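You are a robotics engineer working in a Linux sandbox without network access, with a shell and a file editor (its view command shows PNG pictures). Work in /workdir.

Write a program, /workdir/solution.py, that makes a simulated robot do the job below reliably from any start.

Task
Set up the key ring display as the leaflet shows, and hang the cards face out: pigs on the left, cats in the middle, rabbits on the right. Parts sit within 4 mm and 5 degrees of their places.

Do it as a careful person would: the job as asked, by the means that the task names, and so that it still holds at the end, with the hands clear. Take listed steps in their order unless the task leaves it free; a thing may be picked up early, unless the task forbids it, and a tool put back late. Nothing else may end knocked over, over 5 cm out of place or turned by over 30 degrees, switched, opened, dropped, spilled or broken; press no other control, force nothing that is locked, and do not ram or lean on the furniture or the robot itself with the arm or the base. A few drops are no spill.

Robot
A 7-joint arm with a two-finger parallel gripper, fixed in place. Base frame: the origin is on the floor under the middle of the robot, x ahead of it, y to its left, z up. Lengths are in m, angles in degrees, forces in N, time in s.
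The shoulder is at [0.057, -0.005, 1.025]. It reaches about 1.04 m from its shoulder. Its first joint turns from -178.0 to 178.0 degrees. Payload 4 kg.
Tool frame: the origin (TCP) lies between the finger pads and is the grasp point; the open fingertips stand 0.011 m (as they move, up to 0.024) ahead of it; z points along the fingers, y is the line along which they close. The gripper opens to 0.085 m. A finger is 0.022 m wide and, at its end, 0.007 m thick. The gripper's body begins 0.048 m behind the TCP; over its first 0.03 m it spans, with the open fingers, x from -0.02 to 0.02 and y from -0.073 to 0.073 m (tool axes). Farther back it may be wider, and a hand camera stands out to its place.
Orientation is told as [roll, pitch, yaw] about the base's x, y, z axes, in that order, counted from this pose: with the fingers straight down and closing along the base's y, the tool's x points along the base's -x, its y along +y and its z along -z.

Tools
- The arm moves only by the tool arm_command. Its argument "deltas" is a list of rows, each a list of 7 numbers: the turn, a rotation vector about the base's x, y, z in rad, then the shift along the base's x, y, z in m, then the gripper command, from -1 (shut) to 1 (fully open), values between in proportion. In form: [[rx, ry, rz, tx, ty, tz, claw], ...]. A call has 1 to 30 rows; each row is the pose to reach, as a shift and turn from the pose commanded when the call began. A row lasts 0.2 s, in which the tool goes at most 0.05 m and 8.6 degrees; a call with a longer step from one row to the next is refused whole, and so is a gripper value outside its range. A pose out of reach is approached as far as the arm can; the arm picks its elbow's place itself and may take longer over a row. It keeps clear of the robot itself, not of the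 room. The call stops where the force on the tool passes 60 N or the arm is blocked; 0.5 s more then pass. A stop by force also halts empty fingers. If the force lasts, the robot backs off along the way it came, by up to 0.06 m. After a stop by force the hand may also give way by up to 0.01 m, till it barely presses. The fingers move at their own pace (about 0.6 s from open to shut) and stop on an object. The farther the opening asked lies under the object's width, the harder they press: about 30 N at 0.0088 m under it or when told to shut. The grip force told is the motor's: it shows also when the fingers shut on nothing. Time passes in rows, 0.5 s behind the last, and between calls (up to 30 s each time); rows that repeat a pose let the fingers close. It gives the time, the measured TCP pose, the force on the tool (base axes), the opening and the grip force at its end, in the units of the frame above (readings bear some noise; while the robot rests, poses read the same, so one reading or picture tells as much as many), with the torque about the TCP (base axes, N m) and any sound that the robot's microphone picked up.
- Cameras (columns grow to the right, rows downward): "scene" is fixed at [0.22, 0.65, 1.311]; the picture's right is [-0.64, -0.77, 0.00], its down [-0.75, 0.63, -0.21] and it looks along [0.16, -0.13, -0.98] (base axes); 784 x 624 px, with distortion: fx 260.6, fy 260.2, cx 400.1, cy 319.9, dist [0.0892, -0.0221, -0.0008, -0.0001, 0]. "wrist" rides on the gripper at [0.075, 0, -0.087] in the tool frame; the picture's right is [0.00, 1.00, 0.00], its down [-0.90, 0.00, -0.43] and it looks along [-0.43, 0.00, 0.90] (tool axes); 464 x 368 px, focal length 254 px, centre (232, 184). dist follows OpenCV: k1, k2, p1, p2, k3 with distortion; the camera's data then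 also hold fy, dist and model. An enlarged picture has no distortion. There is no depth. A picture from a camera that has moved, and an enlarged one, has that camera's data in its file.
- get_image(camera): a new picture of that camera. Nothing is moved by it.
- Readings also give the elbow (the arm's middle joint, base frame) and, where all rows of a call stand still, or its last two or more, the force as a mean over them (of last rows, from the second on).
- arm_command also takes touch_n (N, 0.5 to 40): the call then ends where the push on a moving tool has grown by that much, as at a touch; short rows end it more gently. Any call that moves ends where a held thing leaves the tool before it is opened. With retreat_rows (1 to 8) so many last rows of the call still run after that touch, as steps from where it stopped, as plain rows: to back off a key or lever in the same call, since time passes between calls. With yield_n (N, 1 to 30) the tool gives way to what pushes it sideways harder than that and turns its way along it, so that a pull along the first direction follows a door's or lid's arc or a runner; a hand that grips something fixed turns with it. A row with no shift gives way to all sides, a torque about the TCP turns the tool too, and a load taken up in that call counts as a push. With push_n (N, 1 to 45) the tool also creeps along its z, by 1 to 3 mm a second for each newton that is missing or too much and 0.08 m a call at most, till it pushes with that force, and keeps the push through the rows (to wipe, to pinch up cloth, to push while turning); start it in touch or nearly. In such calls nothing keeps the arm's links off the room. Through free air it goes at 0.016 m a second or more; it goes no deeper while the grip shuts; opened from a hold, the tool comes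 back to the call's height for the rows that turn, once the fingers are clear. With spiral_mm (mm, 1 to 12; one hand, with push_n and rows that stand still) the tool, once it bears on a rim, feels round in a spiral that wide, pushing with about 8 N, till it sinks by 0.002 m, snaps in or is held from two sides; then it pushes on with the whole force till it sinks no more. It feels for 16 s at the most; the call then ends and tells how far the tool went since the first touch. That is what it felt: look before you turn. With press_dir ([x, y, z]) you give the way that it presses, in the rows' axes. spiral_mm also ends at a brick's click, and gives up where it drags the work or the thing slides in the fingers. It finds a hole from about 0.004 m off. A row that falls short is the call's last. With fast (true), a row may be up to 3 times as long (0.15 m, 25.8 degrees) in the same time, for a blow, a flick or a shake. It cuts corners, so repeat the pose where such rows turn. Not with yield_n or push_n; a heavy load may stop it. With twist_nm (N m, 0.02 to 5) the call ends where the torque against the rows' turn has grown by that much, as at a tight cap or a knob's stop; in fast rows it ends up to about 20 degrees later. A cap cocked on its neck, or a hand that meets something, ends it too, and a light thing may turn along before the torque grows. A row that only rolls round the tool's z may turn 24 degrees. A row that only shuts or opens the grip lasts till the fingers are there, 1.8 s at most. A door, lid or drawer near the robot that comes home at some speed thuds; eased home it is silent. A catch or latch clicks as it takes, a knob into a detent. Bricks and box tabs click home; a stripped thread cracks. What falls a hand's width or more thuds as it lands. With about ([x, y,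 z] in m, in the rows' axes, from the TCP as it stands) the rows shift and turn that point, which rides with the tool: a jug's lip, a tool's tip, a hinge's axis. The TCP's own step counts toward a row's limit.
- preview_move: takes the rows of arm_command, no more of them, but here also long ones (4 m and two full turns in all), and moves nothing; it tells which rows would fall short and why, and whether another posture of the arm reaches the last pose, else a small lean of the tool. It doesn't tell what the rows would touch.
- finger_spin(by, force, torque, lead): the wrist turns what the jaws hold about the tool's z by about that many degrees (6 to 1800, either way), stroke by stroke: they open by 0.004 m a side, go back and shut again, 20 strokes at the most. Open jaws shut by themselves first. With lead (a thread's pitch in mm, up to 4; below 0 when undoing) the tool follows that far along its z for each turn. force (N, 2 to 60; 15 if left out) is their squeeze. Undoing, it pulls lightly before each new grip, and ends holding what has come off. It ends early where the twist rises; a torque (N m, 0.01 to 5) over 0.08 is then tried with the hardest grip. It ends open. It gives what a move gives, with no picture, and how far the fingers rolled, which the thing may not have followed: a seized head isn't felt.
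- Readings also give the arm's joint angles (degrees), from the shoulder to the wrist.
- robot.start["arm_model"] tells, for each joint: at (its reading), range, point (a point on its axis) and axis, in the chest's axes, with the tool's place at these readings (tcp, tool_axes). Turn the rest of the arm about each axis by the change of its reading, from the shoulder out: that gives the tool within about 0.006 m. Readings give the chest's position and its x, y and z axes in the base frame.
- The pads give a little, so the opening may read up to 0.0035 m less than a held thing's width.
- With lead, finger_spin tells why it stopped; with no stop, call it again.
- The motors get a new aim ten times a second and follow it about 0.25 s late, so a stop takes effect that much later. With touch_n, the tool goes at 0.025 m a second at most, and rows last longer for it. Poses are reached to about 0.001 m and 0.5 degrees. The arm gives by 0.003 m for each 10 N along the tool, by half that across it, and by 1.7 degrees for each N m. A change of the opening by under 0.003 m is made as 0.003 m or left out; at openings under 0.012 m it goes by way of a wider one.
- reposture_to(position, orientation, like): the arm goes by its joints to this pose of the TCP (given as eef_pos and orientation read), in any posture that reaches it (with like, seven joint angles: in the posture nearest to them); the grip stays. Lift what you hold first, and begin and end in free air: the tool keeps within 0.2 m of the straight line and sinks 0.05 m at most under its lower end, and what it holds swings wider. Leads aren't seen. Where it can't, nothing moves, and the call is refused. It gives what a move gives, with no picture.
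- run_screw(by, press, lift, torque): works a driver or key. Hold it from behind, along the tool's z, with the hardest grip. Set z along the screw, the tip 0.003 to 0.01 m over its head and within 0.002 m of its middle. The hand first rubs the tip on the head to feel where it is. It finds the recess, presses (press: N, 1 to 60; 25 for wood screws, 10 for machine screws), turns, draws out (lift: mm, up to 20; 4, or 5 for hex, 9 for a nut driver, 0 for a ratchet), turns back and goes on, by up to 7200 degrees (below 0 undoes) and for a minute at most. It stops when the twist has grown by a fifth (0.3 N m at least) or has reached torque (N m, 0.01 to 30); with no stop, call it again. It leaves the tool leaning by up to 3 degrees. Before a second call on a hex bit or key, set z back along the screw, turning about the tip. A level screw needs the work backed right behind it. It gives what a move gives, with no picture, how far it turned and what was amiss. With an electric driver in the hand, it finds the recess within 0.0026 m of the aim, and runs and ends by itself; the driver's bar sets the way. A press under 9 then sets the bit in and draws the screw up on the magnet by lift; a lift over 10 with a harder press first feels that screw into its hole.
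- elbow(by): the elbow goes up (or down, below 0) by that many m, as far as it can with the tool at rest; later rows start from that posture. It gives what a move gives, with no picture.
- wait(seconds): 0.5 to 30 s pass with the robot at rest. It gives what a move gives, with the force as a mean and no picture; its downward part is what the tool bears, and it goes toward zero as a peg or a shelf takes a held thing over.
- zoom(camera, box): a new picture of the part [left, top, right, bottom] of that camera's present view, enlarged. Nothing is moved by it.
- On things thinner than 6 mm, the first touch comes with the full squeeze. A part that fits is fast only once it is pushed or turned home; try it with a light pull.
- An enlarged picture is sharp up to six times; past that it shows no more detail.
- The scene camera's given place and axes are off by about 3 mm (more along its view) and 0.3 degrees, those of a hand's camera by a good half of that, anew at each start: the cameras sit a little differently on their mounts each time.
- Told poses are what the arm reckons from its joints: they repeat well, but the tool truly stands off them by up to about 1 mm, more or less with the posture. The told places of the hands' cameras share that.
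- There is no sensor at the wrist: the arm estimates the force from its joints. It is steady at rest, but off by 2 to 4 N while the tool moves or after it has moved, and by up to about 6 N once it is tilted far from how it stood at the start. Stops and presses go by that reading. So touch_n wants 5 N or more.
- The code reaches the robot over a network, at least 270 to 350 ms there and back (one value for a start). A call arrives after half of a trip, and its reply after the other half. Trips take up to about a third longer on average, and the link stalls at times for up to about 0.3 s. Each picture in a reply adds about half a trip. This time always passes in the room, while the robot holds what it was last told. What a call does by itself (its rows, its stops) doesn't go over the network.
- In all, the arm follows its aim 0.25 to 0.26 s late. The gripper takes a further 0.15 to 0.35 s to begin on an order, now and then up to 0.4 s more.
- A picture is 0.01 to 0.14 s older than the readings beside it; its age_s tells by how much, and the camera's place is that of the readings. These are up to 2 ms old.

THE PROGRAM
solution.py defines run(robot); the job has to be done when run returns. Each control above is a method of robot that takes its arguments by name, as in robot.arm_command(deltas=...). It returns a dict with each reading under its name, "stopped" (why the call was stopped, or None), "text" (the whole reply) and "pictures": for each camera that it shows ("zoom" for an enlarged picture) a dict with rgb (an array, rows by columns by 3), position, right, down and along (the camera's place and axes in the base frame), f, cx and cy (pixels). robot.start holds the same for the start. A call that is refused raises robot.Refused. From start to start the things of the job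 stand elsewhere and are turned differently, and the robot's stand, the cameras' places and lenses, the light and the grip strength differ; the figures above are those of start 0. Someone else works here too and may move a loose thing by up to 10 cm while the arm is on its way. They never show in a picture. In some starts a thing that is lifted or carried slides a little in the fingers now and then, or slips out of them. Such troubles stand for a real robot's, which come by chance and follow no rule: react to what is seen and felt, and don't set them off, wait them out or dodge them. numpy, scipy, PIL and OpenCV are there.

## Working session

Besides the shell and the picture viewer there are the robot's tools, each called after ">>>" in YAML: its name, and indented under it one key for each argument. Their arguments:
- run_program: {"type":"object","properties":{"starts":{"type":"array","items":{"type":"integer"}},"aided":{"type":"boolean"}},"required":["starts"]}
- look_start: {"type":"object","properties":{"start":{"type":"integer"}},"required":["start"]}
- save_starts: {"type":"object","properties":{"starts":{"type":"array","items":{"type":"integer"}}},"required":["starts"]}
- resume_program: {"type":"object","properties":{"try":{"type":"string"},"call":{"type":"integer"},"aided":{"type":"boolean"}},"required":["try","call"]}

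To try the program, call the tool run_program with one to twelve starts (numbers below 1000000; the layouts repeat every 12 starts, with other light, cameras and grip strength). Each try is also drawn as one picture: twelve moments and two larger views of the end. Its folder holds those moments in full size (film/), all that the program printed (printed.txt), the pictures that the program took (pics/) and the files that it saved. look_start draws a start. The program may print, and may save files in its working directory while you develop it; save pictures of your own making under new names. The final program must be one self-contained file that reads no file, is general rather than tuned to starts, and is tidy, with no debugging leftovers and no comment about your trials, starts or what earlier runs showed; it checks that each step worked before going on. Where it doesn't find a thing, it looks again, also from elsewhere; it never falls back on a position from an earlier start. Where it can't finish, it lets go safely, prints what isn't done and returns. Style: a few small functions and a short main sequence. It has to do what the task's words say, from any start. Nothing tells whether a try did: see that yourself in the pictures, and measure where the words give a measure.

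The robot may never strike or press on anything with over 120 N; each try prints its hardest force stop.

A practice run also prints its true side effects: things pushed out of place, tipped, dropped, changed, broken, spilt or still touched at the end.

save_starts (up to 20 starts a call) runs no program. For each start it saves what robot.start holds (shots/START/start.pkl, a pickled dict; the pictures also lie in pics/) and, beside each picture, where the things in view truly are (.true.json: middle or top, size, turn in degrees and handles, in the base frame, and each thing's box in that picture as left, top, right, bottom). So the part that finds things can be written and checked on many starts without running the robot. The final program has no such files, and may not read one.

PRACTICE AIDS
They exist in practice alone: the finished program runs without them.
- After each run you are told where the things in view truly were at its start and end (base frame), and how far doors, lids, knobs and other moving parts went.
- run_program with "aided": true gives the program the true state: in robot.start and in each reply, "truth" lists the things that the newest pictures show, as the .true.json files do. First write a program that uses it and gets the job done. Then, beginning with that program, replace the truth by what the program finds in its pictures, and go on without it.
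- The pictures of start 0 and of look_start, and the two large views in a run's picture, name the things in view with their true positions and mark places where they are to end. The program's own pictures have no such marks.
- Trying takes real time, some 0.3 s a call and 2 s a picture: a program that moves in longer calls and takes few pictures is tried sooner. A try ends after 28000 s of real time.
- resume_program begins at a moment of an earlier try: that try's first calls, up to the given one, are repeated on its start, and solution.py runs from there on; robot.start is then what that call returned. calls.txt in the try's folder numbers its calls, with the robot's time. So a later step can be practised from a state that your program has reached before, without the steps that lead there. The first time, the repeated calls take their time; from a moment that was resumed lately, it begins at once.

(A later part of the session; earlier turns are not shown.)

```bash
cd /workdir; cat src/j_look.py
```

```text
# ---------------------------------------------------------------- looking

UNKNOWN = np.array([box(1000, 500, (0, 110)), box(1300, (200, 450), (0, 280))])
DISPLAY_FRONT = products(at(x=np.arange(-120, 121, 60)), at(z=np.arange(0, 241, 60)), at(y=-50))
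PEG_TIP = np.array([((2.4, y, 25), Z) for y in (-1.5, -0.5, 0.5, 1.5)]
                   + [((0, 3.94 * s, z), s * Y) for s in (-1, 1) for z in (13, 17, 21)])


def surface_of(thing, most=60):
    """Some points on a thing, and the normals times areas that go with them."""
    spots = thing.kind.shape.spots
    spots = spots[rng.permutation(len(spots))[:most]]
    return apply(thing.pose, spots[:, 0]), spots[:, 1] @ thing.pose[:3, :3].T


def legibility(header, view):
    """How much the view looks like the text "little charms", upright on the front of a header at this pose."""
    x, z = np.meshgrid(np.arange(-80, 80.1, 1), np.arange(-20, 20.1, 1))
    points = np.stack([x, np.full(x.shape, -7.5), z], -1).reshape(-1, 3) * MM
    seen = view.sees(HEADER.shape, header, points).reshape(x.shape)
    letters, ascenders, gap = np.abs(z) < 6, np.abs(z - 10.5) < 2, (np.abs(z) < 6) & (np.abs(x + 16) < 4)
    if seen[letters].mean() < 0.4 or unit(origin(header) - view.eye) @ header[:3, 1] < 0.25:
        return 0
    light = view.features[2].take(view.project(header[None], points)[1][0]).reshape(x.shape)
    ink = seen & (light > np.percentile(light[seen], 35) + 0.25)

    def inked(zone):
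        return ink[zone].sum() / max(seen[zone].sum(), 1)

    upright = 2 * (inked(ascenders) - inked(ascenders[::-1, ::-1])) - inked(gap) + inked(gap[::-1, ::-1])
    return inked(letters) + upright - 3 * max(inked(z > 15), inked(z < -15)) - 0.05


class Lookout:
    """Keeps what is known of the bench up to date, with the hand's camera."""

    def __init__(self, arm):
        self.arm, self.camera, self.surveys = arm, HandCamera(arm), 0
        self.bench = Bench(board_frame(arm.robot.start["pictures"]["scene"]))

    def obstacles(self):
        return self.bench.obstacles(self.arm.held)

    def close_up(self, thing, points=None):
        return self.camera.close_up(thing.corners if points is None else points, self.bench.boxes(thing, part="screens"))

    def best_views(self, tools, points, areas, least_room):
        """Those of these tool poses from which a surface shows, the best first."""
        arm, screens = self.arm, self.bench.boxes(self.arm.held, part="screens")
        (joints, effort), obstacles = efforts(tools[:, None]), np.concatenate([self.obstacles(), STAND])
        worth = -0.1 * effort.min(1) - 0.3 * apart(tools, arm.tool)[0] - 0.001 * apart(tools, arm.tool)[1]
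        bodies = np.concatenate([tools[:, None] @ arm.boxes(), arm_boxes(joints[np.arange(len(tools)), effort.argmin(1)])], 1)
        possible = np.isfinite(worth) & (clearance(bodies, obstacles) >= least_room)
        sight = np.array([self.camera.sight(tool, points, areas, np.concatenate([screens, tool @ arm.screens()]))
                          for tool in tools[possible]])
        order = np.argsort(-worth[possible] - sight / sight.max(initial=0.01))
        return tools[possible][order[sight[order] > 0.03]]

    def visit(self, points, areas, count=400):
        """Go to where a surface shows well. Gives whether there is such a place."""
        ways = unit(unit(rng.normal(size=(count, 3)) * [1, 1, 0]) - Z * np.tan(rng.uniform(0.5, 1.5, (count, 1))))
        distances = np.maximum(1.3 * np.ptp(points, axis=0).max(), 0.17) + rng.uniform(0, 0.12, (count, 1))
        tools = self.camera.aimed(points.mean(0), ways, distances, rng.normal(size=(count, 3)))
        return any(self.arm.reach(tool, self.obstacles()) for tool in self.best_views(tools, points, areas, 0.03)[:5])

    def inspect(self, thing, mm=3):
        """Look closely at a thing from where it shows well."""
        if thing.kind is HEADER:
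            return self.read(thing, mm)
        self.visit(*surface_of(thing))
        return refit(thing, [self.close_up(thing)], mm)

    def read(self, header, mm):
        """Look at the faces of the header till its text shows, to tell which way it stands."""
        views, moved = [], 0
        for face in sorted(header.pose @ HALF_TURNS[::3], key=lambda T: T[:3, 1] @ (SHOULDER - origin(T))):
            points = origin(face @ products(at(x=np.arange(-100, 101, 25)), at(y=-7.5, z=np.array([-6, 12]))))
            if self.visit(points, np.tile(-face[:3, 1], (len(points), 1))):
                views.append(self.close_up(header))
                moved += refit(header, views, mm)
                scores = [sum(legibility(T, view) for view in views) for T in header.pose @ HALF_TURNS]
                header.pose = header.pose @ HALF_TURNS[np.argmax(scores)]
                if max(scores) > 0.3:
                    break
        return moved

    def check_hold(self):
        """See how the held thing sits in the fingers. Gives how far that has changed."""
        arm, thing = self.arm, self.arm.held
        wobble = HANDLING[thing.kind].wobble
        spreads = [np.append(np.radians([wobble, angle, wobble]), np.array([mm, 0.4, mm]) * MM)
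                   for angle, mm in ((0.4, 1), (2, 4), (10, 10))]
        moved = track(thing, thing.kind, [self.close_up(thing)], spreads, arm.tool[:3, :3])
        arm.take(thing)
        return moved

    def peek(self, holder, point, out, count=200):
        """Shift the hand till it has a good view of a mouth from another side, and take that view."""
        across = facing(out, X + 0.3 * Y + 0.1 * Z, origin(holder.pose @ shift(point)))
        ring = origin(across @ SPINS[::2] @ at(x=13, z=1))
        steps = np.clip(rng.normal(size=(count, 6)), -1.3, 1.3) * rng.uniform(0.3, 1, (count, 1)) * np.repeat([0.22, 0.05], 3)
        ways = nudged(self.arm.tool, steps[:, None] * np.linspace([0], [1], 11))
        room = clearance((ways[:, 1:, None] @ self.arm.boxes()).reshape(count, -1, 4, 4), self.obstacles(), 9 * MM)
        rays = unit(origin(ways[:, [0, -1]] @ self.camera.lens) - origin(across))
        parallax = norm(rays[:, 0] - rays[:, 1], axis=1) * (room > 8 * MM)
        tools = ways[parallax > min(0.2, 0.4 * parallax.max()), -1]
        for tool in self.best_views(tools, ring, np.tile(out, (len(ring), 1)), 8 * MM)[:1] if len(tools) else []:
            self.arm.go(tool)
        return self.close_up(holder, apply(across, CORNERS * [0.04, 0.04, 0]))

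    def follow(self, point, mm=2.5):
        """See from here where the display stands. Where it tips, it is taken to have shifted as it has at the point."""
        parts, whole = self.bench.display()
        local = inv(whole.pose) @ shift(point)
        views = [self.camera.close_up(whole.corners, self.bench.boxes(*parts, part="screens"))]
        track(whole, in_sight(whole, views), views, [slack(whole.kind, mm) * factor for factor in (1, 2, 4)], enough=0.6)
        self.bench.stand(shift(origin(whole.pose @ local) - origin(level(whole.pose) @ local)) @ level(whole.pose))

    def follow_place(self, place):
        """Move a place in the display along with the display."""
        if place.drawn in STEPS:
            self.follow(origin(place.pose))
            place.pose = located(self.bench, place.drawn).pose

    def check_mouths(self, place):
        """Look at the mouths of a place from two sides, and move the place to where they are."""
        start = self.arm.tool
        self.follow_place(place)
        for holder, point in place.mouths:
            views = [self.close_up(holder), self.peek(holder, point, place.out)]
            self.arm.go(start)
            refit(holder, views, 1.3)
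            place.pose = located(self.bench, place.drawn).pose

    def gauge(self, peg, place):
        """Find a peg in the display by its dark tip. Gives how far it is out of its hole, or None if the tip is hidden."""
        peg.pose = place.rest
        view = self.close_up(peg)
        tip, outward = np.swapaxes(PEG_TIP @ facing(Z, -origin(inv(peg.pose) @ view.camera))[:3, :3].T, 0, 1)
        if not view.project(place.pose @ sagging(np.array([0, 3.0])), (tip + 1.5 * outward) * MM)[2].all():
            return None
        out, aside = np.reshape(np.meshgrid(np.arange(-0.6, 7, 0.2), np.arange(-6, 6.1, 0.5)), (2, -1))
        poses = place.pose @ sagging(out, aside)
        scores = darkness(view, poses, tip, outward)
        FITLOG(PEG, peg.pose, poses[scores.argmax()], [view], np.array([scores.max(), out[scores.argmax()]]), True, peg.pose[:3, :3])
        if scores.max() < 0.15:
            raise Trouble("a peg is not in its hole")
        peg.pose = poses[scores.argmax()]
        return out[scores.argmax()] * MM

    def looseness(self, steps):
        """How far the pegs of these steps are out of their holes, as far as three places show them."""
        outs = dict.fromkeys(steps)
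        for _ in range(3):
            unseen = [step for step in steps if outs[step] is None]
            if unseen:
                tips = np.array([located(self.bench, step).rest @ at(z=25) for step in unseen])
                self.visit(origin(tips), unit(tips[:, :3, 1] + tips[:, :3, 2]))
                self.follow(origin(tips).mean(0))
                outs.update({step: self.gauge(self.bench.placed[step], located(self.bench, step)) for step in unseen})
        return {step: out or 0 for step, out in outs.items()}

    def check_seat(self, thing, place):
        """See that a thing which has been let go at a place has stayed there."""
        thing.pose = landing(thing.kind, place.pose)
        if not place.mouths:
            self.inspect(thing, 6)
            return
        self.follow_place(place)
        thing.pose = place.rest
        if thing.kind is PEG and place.drawn in STEPS:
            self.gauge(thing, place)
        else:
            refit(thing, [self.close_up(thing)], 2)
        if not place.has(thing):
            raise Trouble(f"the {thing.kind.shape.name} does not sit right")

    def stations(self, middle):
        """Tool poses from which a part of the bench shows, ever farther from the plainest."""
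        spread = np.linspace(0.5 * min(self.surveys, 1), 1.5, 40)
        a, b, up, yaw, tilt = rng.normal(size=(5, 40)) * np.array([[40], [50], [15], [25], [8]]) * spread
        eyes = self.bench.frame @ at(middle + a, b - 110, 480 + up) @ turn(Z, 90 + yaw) @ turn(Y, tilt - 30) @ turn(X, 180)
        tools = eyes @ shift(-origin(self.camera.lens))
        return tools[efforts(tools[:, None])[1].min(1) < 2]

    def survey(self):
        """Take pictures of the whole bench, and of the display from its front."""
        arm, bench, pictures = self.arm, self.bench, []
        for middle in (380, 80, -250):
            if any(arm.reach(tool, np.concatenate([self.obstacles(), bench.frame @ UNKNOWN])) for tool in self.stations(middle)[:8]):
                pictures.append(self.camera.wide_picture())
        if not pictures:
            raise Trouble("the arm found no way to look at the bench")
        if self.camera.white is None:
            self.camera.calibrate(white_of([picture["rgb"] for picture in pictures]))
        if len(bench.placed) > 3:
            front = bench.placed[STEPS[0]].pose @ DISPLAY_FRONT
            if self.visit(origin(front), -front[:, :3, 1]):
                pictures.append(self.camera.wide_picture())
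        self.surveys += 1
        return [self.camera.view(picture, arm.screens()) for picture in pictures]

    def confirm(self, thing, views):
        """Whether a known thing is still where it was, as far as the views can tell."""
        for view in views:
            view.screen(self.bench.boxes(thing, self.arm.held, part="screens"))
        trial = replace(thing)
        try:
            return (agreement(thing.kind, thing.pose, views)[2] < 0.02
                    or refit(trial, views, 2) < 5 * MM and slid(thing.kind, trial.pose, views) is trial.pose)
        except Trouble:
            return False

    def still_there(self, step):
        """Whether a close look shows the part of a step in the display."""
        part = self.bench.placed[step]
        for _ in range(2):
            try:
                self.visit(*surface_of(part))
                self.check_seat(part, located(self.bench, step))
                return True
            except Trouble:
                part.pose = located(self.bench, step).rest
        return False

    def check_display(self, views):
        """Find the display again, and strike off the parts that have left it: any that holds no later one, and
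        that the views don't bear out."""
        bench, (parts, whole) = self.bench, self.bench.display()
        for view in views:
            view.screen(bench.boxes(*parts, self.arm.held, part="screens"))
        starts = [whole.pose] * 2
        if agreement(whole.kind, whole.pose, views)[0] < 0.5:
            starts += [T for T in [bench.search(PLINTH, views) for _ in range(3)] if T is not None]
        found = fit(whole.kind, starts, views, slack(whole.kind, 4))
        bench.stand(level(whole.pose if found is None else found))
        for step in reversed(STEPS[1:]):
            if step in bench.placed and not any(earlier is step for later in bench.placed for earlier, _ in later.mouths):
                part = bench.placed[step]
                for view in views:
                    view.screen(bench.boxes(part, self.arm.held, part="screens"))
                edges, colour, share = agreement(part.kind, part.pose, views)
                if not (min(edges, colour) > 0.6 and share > 0.05 or self.still_there(step)):
                    bench.things.remove(bench.placed.pop(step))

    def take_stock(self, views):
        """Keep the things that are still there, and find the others: first where they belong, then anywhere."""
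        bench = self.bench
        sure = [self.arm.held, *bench.placed.values()]
        known, bench.things = [thing for thing in bench.things if thing in sure or self.confirm(thing, views)], []
        for view in views:
            view.screen(NO_BOXES)
        for thing in known:
            bench.add(thing, [] if thing is self.arm.held else views)
        for kind in PACKING:
            bench.find(kind, bench.homes(kind), views, leeway(0.1, 1, 4, 2))
        bench.frame = frame_through([bench.one(kind).pose for kind in PACKING])
        for kind in (HEADER, PANEL, POST, PEG, *CARDS, FINIAL):
            bench.find(kind, bench.homes(kind), views, leeway(2 if kind in CARDS else 1, 1, 2, 1))
        for kind in bench.missing():
            if len(bench.placed) > 0 and kind in GRIPS:
                bench.find(kind, np.array([place.rest for place in places_for(bench, kind, STEPS)]), views, slack(kind, 3))
            for _ in range(kind.count + 1):
                found = bench.search(kind, views) if kind in bench.missing() else None
                if found is not None:
                    bench.add(Thing(kind, settled(kind, found)), views)

    def look_over(self):
        """Find all things on the bench, from more places if need be, and see which steps are done."""
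        bench = self.bench
        for attempt in range(3):
            views = self.survey()
            if len(bench.placed) == 1:
                bench.placed.clear()
            if bench.placed and not attempt:
                self.check_display(views)
            self.take_stock(views)
            if not bench.missing():
                break
        bench.placed[STEPS[0]] = bench.one(PLINTH)
        for step in STEPS[1:]:
            for thing in bench.all(step.kind):
                if thing not in (self.arm.held, *bench.placed.values()) and located(bench, step).has(thing):
                    bench.placed.setdefault(step, thing)
        bench.stand(level(bench.one(PLINTH).pose))
```

```bash
cd /workdir; cat src/k_handle.py src/l_job.py
```

```text
# ---------------------------------------------------------------- handling

GOOD_ENOUGH = 5.0
LIGHT_SQUEEZE = 2.2 * MM


class Handler:
    """Picks things up and puts them in their places."""

    def __init__(self, eyes):
        self.eyes, self.arm, self.camera, self.bench = eyes, eyes.arm, eyes.camera, eyes.bench
        self.width, self.misses = OPEN, {}

    def plan_pick(self, things, goals):
        """The thing, grip and tool pose with which one of the things gets to a goal best, or None."""
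        best = (np.inf, None)
        for with_rests in (False, True):
            for thing in things:
                costs, tools = grip_costs(self.bench, self.camera, thing, place_of(self.bench, thing), GRIPS[thing.kind], False)
                if np.isfinite(costs).any():
                    costs += stages(self.bench, self.camera, thing, goals, rests(self.bench, thing) if with_rests else [])[1]
                    k = costs.argmin()
                    best = min(best, (costs[k], (thing, GRIPS[thing.kind][k], tools[k])), key=itemgetter(0))
            if best[0] < GOOD_ENOUGH:
                break
        return best[1]

    def plan_put(self, goals):
        """The best place to go on to with the held thing as it sits in the fingers, and the tool pose there."""
        thing, grip = self.arm.held, Grip(inv(self.arm.hold), self.width, 0)
        for with_rests in (False, True):
            between = rests(self.bench, thing) if with_rests else []
            costs, tools = zip(*[grip_costs(self.bench, self.camera, thing, place, [grip], True) for place in goals + between])
            costs = np.ravel(costs) + np.minimum(stages(self.bench, self.camera, thing, goals, between)[0], 50)
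            if costs.min() < GOOD_ENOUGH:
                break
        if np.isinf(costs.min()):
            raise Trouble(f"there is no place for the {thing.kind.shape.name} as it is held")
        return (goals + between)[costs.argmin()], tools[costs.argmin()][0]

    def pick(self, thing, grip, tool):
        """Take a thing and lift it out. Nothing is taken where a close look shows that the grip won't do."""
        arm, bench = self.arm, self.bench
        (back,), (lifted,) = hand_way(place_of(bench, thing), tool[None])
        arm.fingers(grip.width + PLAY)
        arm.travel(back[-1], bench.obstacles(), [tool, lifted[-1]])
        relative, views = inv(thing.pose) @ tool, []
        for mm in (3, 1):
            views.append(self.eyes.close_up(thing))
            moved, place = refit(thing, views, mm), place_of(bench, thing)
            if agreement(thing.kind, thing.pose, views[-1:])[0] < 0.45:
                raise Trouble(f"the {thing.kind.shape.name} has been moved")
            if moved > 8 * MM or np.isinf(grip_costs(bench, self.camera, thing, place, [grip], False)[0][0]):
                return
            tool = shift(-Z * min(self.misses.get(thing, 0), 3) * 0.6 * MM) @ thing.pose @ relative
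            arm.go(tool @ at(z=-28))
        if not (arm.feel(tool, tool[:3, 2], 4 * MM) or apart(arm.tool, tool)[0] < 3 * MM) or not self.grasp(thing, grip):
            self.misses[thing] = self.misses.get(thing, 0) + 1
            self.withdraw(thing.kind)
            raise Trouble(f"the {thing.kind.shape.name} could not be taken")
        if arm.line(shift(place.out * (place.depth + HANDLING[thing.kind].lift * MM)) @ arm.tool, 8 * MM):
            raise Trouble(f"the {thing.kind.shape.name} did not come out")
        self.eyes.check_hold()

    def grasp(self, thing, grip):
        """Close the fingers on a thing. Gives whether they hold it."""
        self.width = grip.width
        self.arm.fingers(grip.width - HANDLING[thing.kind].squeeze * MM)
        if -4 * MM < self.arm.width - grip.width < 2.5 * MM and self.arm.reply["gripper_force"] > 2:
            thing.pose, self.arm.gripped = self.arm.tool @ inv(grip.pose), self.arm.width
            self.arm.take(thing)
        return self.arm.held is thing

    def withdraw(self, kind):
        """Let go, and draw the hand back."""
        self.arm.held = None
        self.arm.fingers(self.width + PLAY)
        self.arm.line(self.arm.tool @ at(z=-HANDLING[kind].back), 8 * MM)

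    def tool_at(self, place, gap):
        """The tool pose with which the held thing is out of the mouth of a place by gap."""
        return shift((place.depth + gap) * place.out) @ place.turned_like(self.arm.tool @ self.arm.hold) @ inv(self.arm.hold)

    def short_of(self, place):
        """How far the held thing still has to go into a place."""
        return (origin(self.arm.tool @ self.arm.hold) - origin(place.pose)) @ place.out

    def lower(self, place, aside):
        """Bring the held thing into a place, feeling its way. Gives whether it got there."""
        legs = [(-5 * MM, MM)] * (place.depth > 0.012) + [(4 * MM - place.depth, 4 * MM)] * (not 0 < place.depth <= 0.012)
        legs += [(-place.depth - HANDLING[place.kind].press * MM, MM)]
        all(self.arm.feel(shift(aside) @ self.tool_at(place, gap), -place.out, 1.2 * pace) for gap, pace in legs)
        return self.short_of(place) < (min(0.45 * place.depth, 5 * MM) if place.mouths else 0.015)

    def gives_way(self, place, stood):
        self.eyes.follow_place(place)
        FITLOG(None, 'push left %.1f yield %.1f' % (self.short_of(place) / MM, (stood - origin(place.pose)) @ place.out / MM), *[0] * 5)
        return (stood - origin(place.pose)) @ place.out > 1.1 * MM

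    def wiggle(self, place):
        """Circle with the held peg against the rim of its hole, widest the way that the camera judges worst."""
        closing, share = self.arm.tool[:3, 1], np.linspace([0], [1], 31)[1:]
        circles = 2.2 * np.sin(6 * np.pi * share) * unit(np.cross(closing, place.out)) + 0.9 * np.cos(6 * np.pi * share) * closing
        self.arm.follow(shift(np.sin(np.pi * share) * circles * MM) @ self.arm.tool, touch_n=12)

    def push(self, place):
        """Push the held peg into its hole, with a light grip that lets it turn into line. The display gives way before
        the arm feels it, so the camera watches each step. Gives whether the peg got there."""
        self.eyes.follow_place(place)
        stood = origin(place.pose)
        for stop in np.array([8, 3, 0.4] + [-0.7, -1.8] * (not self.loaded_pegs())) * MM:
            if self.short_of(place) < stop + 0.5 * MM:
                continue
            self.arm.line(shift(-max(self.short_of(place) - stop, MM) * place.out) @ self.arm.tool, 1.2 * MM, touch_n=12)
            if self.gives_way(place, stood):
                if self.short_of(place) < 2.5 * MM:
                    break
                self.wiggle(place)
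                if self.gives_way(place, stood):
                    break
        return self.short_of(place) < 3 * MM

    def loaded_pegs(self):
        return [step.mouths[0][0] for step in self.bench.placed if step.kind in CARDS]

    def reseat(self, step):
        """Take a peg that has worked loose by its tip, raise that into line with the hole, and push it home again."""
        arm, peg, place = self.arm, self.bench.placed[step], located(self.bench, step)
        costs, tools = grip_costs(self.bench, self.camera, peg, place, GRIPS[PEG], True)
        if np.isinf(costs.min()):
            raise Trouble("a loose peg can't be reached")
        self.width, relative = GRIPS[PEG][costs.argmin()].width, inv(place.pose) @ tools[costs.argmin()]
        arm.fingers(self.width + PLAY)
        arm.travel(place.pose @ relative @ at(z=-40), self.eyes.obstacles(), [place.pose @ relative])
        self.eyes.follow_place(place)
        self.eyes.gauge(peg, place)
        peg.pose = shift(origin(peg.pose @ at(z=25)) - origin(place.pose @ at(z=25))) @ place.pose
        arm.go(peg.pose @ relative, 8 * MM)
        arm.fingers(self.width - LIGHT_SQUEEZE)
        arm.gripped = arm.width
        arm.take(peg)
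        try:
            arm.line(shift(self.short_of(place) * place.out) @ place.pose @ at(y=-1) @ relative, 1.5 * MM)
            self.push(place)
        finally:
            self.withdraw(PEG)

    def firm_pegs(self):
        """Push home the pegs that have worked loose: under its card a peg creeps out at each jolt."""
        for _ in range(3 * bool(self.loaded_pegs())):
            outs = self.eyes.looseness(self.loaded_pegs())
            if max(outs.values()) < 1.5 * MM:
                return
            for step in sorted(outs, key=outs.get, reverse=True):
                if outs[step] > 1.1 * MM:
                    self.reseat(step)

    def insert(self, place, miss):
        """Try to bring the held thing into a place, aiming so far to the side that the camera judges worst."""
        aside = miss * unit(np.cross(self.arm.tool[:3, 1], place.out) + 0.25 * rng.normal(size=3))
        aside -= (aside @ place.out) * place.out
        if place.mouths:
            self.arm.go(shift(aside) @ self.tool_at(place, 9 * MM))
            self.eyes.check_hold()
            self.arm.go(shift(aside) @ self.tool_at(place, 4 * MM))
        if place.kind is not PEG or place.out[2] > 0.9:
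            return self.lower(place, aside)
        firm = self.arm.asked
        self.arm.fingers(self.width - LIGHT_SQUEEZE)
        if self.push(place):
            return True
        self.arm.fingers(firm)
        return False

    def put(self, place, tool):
        """Set the held thing into a place. It stays in the hand where it has slid so that the way has to be planned anew."""
        arm, thing = self.arm, self.arm.held
        (back,), (lifted,) = hand_way(place, tool[None])
        arm.travel(lifted[-1], self.eyes.obstacles(), [tool, back[-1]])
        if self.eyes.check_hold() > 4 * MM:
            return
        for miss in np.array([0, 1.3, -1.3, 0.3, 2.6, -2.6]) * MM:
            self.eyes.check_mouths(place)
            if self.insert(place, miss):
                break
            arm.line(self.tool_at(place, HANDLING[thing.kind].lift * MM), 5 * MM)
        else:
            raise Trouble(f"the {thing.kind.shape.name} did not go in")
        self.withdraw(thing.kind)
        self.eyes.check_seat(thing, place)

    def bring(self, things, goals):
        """Take one of the things to one of the goals, by way of rests if need be. Gives the thing, or None if none
        can be gripped."""
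        arm = self.arm
        if arm.held and arm.held not in things:
            self.park(arm.held)
        for _ in range(16):
            if arm.held:
                things, (place, tool) = [arm.held], self.plan_put(goals)
                self.put(place, tool)
                if place in goals and not arm.held:
                    return things[0]
            else:
                if things[0].kind is HEADER:
                    self.eyes.inspect(things[0])
                plan = self.plan_pick(things, goals)
                if not plan:
                    return None
                self.pick(*plan)
        raise Trouble(f"the {things[0].kind.shape.name} does not get to its place")

    def park(self, thing, shunned=NO_BOXES):
        """Put a thing out of the way. Gives whether that could be done."""
        places = rests(self.bench, thing, shunned)
        return bool(places and self.bring([thing], places))

    def loose(self, kinds=GRIPS):
        return [thing for thing in self.bench.things if thing.kind in kinds and thing not in self.bench.placed.values()]

    def free(self, things):
        """Move away a loose neighbour that keeps the hand from these things."""
        middles = np.array([origin(thing.pose) for thing in things])
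        zones = shift(middles) @ box(160, 160, 400)
        others = [other for other in self.loose() if other not in things and clearance(other.boxes[None], zones)[0] < 0]
        others.sort(key=lambda other: clearance(other.boxes[None], all_boxes(things), 0.1)[0])
        if not any(self.park(other, zones) for other in others):
            raise Trouble(f"the {things[0].kind.shape.name} can't be reached")

    def carry_out(self, step):
        """Do one step of the leaflet."""
        for _ in range(4):
            things = self.loose([step.kind])
            if not things:
                raise Trouble(f"a {step.kind.shape.name} is not to be seen")
            done = self.bring(things, [located(self.bench, step)])
            if done:
                self.bench.placed[step] = done
                return
            self.free(things)
        raise Trouble(f"the {step.kind.shape.name} can't be reached")


# ---------------------------------------------------------------- setting the plinth

WALL = 29.3 * MM
WALL_GRIPS = products(at(np.array([-110, 110]), 42.8), facing(-Z, X), HALF_TURNS[::3], shift(-Z * fingertip(WALL)))


def plinth_goal(bench):
    """Between the holders, facing the robot, where the hand gets at the display from the front and from above."""
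    return bench.frame @ at(0, origin(inv(bench.frame) @ shift(SHOULDER))[1] / MM + 545, 15)


def drag_ways(bench, count=300):
    """Ways to slide the plinth to its goal, the best first: four poses each, and the loose things that are in the way."""
    plinth = bench.one(PLINTH)
    start = level(plinth.pose)
    whole = step_between(start, plinth_goal(bench)) * [0, 0, 1, 1, 1, 0]
    knots = whole * np.sort(np.append(rng.uniform(0, 1, (count, 2)), [[0, 1]] * count, 1))[..., None]
    knots[:, 1:3] += rng.normal(size=(count, 2, 6)) * rng.uniform(0, 1, (count, 1, 1)) * [0, 0, 0.5, 0.06, 0.08, 0]
    ways = nudged(start, np.linspace(knots[:, :-1], knots[:, 1:], 20, axis=2).reshape(count, -1, 6))
    bodies, others = ways @ PLINTH.shape.boxes[0], [thing for thing in bench.things if thing is not plinth]
    room = np.array([clearance(bodies, thing.boxes) for thing in others]).T
    hit = room < np.array([min(0.012, clearance(bodies[:1, :1], thing.boxes)[0] - MM) for thing in others])
    cost = np.abs(np.diff(knots, axis=1)).sum(1) @ [0, 0, 0.3, 1, 1, 0] + 8 * (0.03 - np.maximum(room, 0.012)).sum(1)
    cost += hit @ [1 if thing.kind in GRIPS else 100 for thing in others]
    overhang = np.abs(origin(inv(bench.frame) @ ways)[..., 1])
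    cost += 100 * (overhang.max(1) > np.maximum(overhang[:, 0] + MM, 0.14))
    return [(nudged(start, knots[k]), list(itertools.compress(others, hit[k]))) for k in np.argsort(cost) if cost[k] < 100]


def drag_plan(bench):
    """The best way for the plinth that the arm can follow: its poses, the grip, and what has to be cleared away first."""
    for knots, in_the_way in drag_ways(bench)[:40]:
        way = np.concatenate([knots[:1]] + [straight(A, B, 8 * MM, 3) for A, B in zip(knots, knots[1:])])
        tools = way[None, ::3] @ WALL_GRIPS[:, None]
        room = clearance((tools[:, :, None] @ hand_boxes(WALL + 0.012)).reshape(len(tools), -1, 4, 4),
                         bench.boxes(bench.one(PLINTH), *in_the_way))
        cost = efforts(tools)[1].min(1) + np.where(room > 4 * MM, 30 * (0.03 - room), np.inf)
        if cost.min() < 3:
            return way, WALL_GRIPS[cost.argmin()], in_the_way
    raise Trouble("there is no way for the plinth")


def drag(hands, way, grip):
    """Slide the plinth along a way by the back wall of one of its sockets."""
    arm, eyes, plinth = hands.arm, hands.eyes, hands.bench.one(PLINTH)
    arm.fingers(WALL + 0.012)
    arm.travel(way[0] @ grip @ at(z=-70), eyes.obstacles(), way[::6] @ grip)
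    refit(plinth, [eyes.close_up(plinth)], 3)
    if apart(plinth.pose, way[0])[0] > 8 * MM:
        return
    tools = level(plinth.pose) @ inv(way[0]) @ way @ grip
    arm.go(tools[0] @ at(z=-25))
    hands.width = WALL + 5 * MM
    if arm.feel(tools[0], -Z, 4 * MM) and hands.grasp(plinth, Grip(grip, WALL, 0)):
        arm.follow(tools[1:], touch_n=20)
    hands.withdraw(PLINTH)
    eyes.inspect(plinth, 8)


def set_plinth(hands):
    """Slide the bare plinth to where the display is to stand."""
    bench = hands.bench
    if hands.arm.held:
        hands.park(hands.arm.held)
    for _ in range(8):
        distance, angle = apart(level(bench.one(PLINTH).pose), plinth_goal(bench))
        if distance < 0.012 and angle < 4:
            return
        way, grip, in_the_way = drag_plan(bench)
        zone = np.concatenate([way[::4] @ box(310, 145, 60), [way[-1] @ box(330, (-150, 80), 60)]])
        if not in_the_way:
            drag(hands, way, grip)
        elif not any(hands.park(thing, zone) for thing in in_the_way):
            raise Trouble("the plinth's way can't be cleared")
    raise Trouble("the plinth does not get to its place")


# ---------------------------------------------------------------- the job

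def back_off(hands):
    """After a trouble: forget what has been lost, and take the hand into free air."""
    hands.bench.things = [thing for thing in hands.bench.things if not thing.lost]
    arm, obstacles = hands.arm, hands.eyes.obstacles()
    ways = unit(np.array([Z, -arm.tool[:3, 2], Z - arm.tool[:3, 2], *(rng.normal(size=(30, 3)) + Z)]))
    tools = shift(ways[:, None] * np.array([[0.01], [0.03], [0.06]])) @ arm.tool
    room = clearance(tools.reshape(-1, 1, 4, 4) @ arm.boxes(), obstacles).reshape(len(ways), -1)
    if clearance(arm.tool @ arm.boxes()[None], obstacles)[0] < 0.015:
        arm.line(tools[room.sum(1).argmax(), -1], 4 * MM, touch_n=15)


def undone(bench):
    return [step for step in STEPS if step not in bench.placed]


def run(robot):
    hands = Handler(Lookout(Arm(robot)))
    for _ in range(25):
        try:
            hands.eyes.look_over()
            if not undone(hands.bench):
                print("The display is set up.")
                return
            if len(hands.bench.placed) == 1:
                set_plinth(hands)
            for step in undone(hands.bench):
                hands.carry_out(step)
                hands.firm_pegs()
        except Trouble as trouble:
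            print("Trouble:", trouble)
            back_off(hands)
    print("Not done:", ", ".join(step.kind.shape.name for step in undone(hands.bench)))
```

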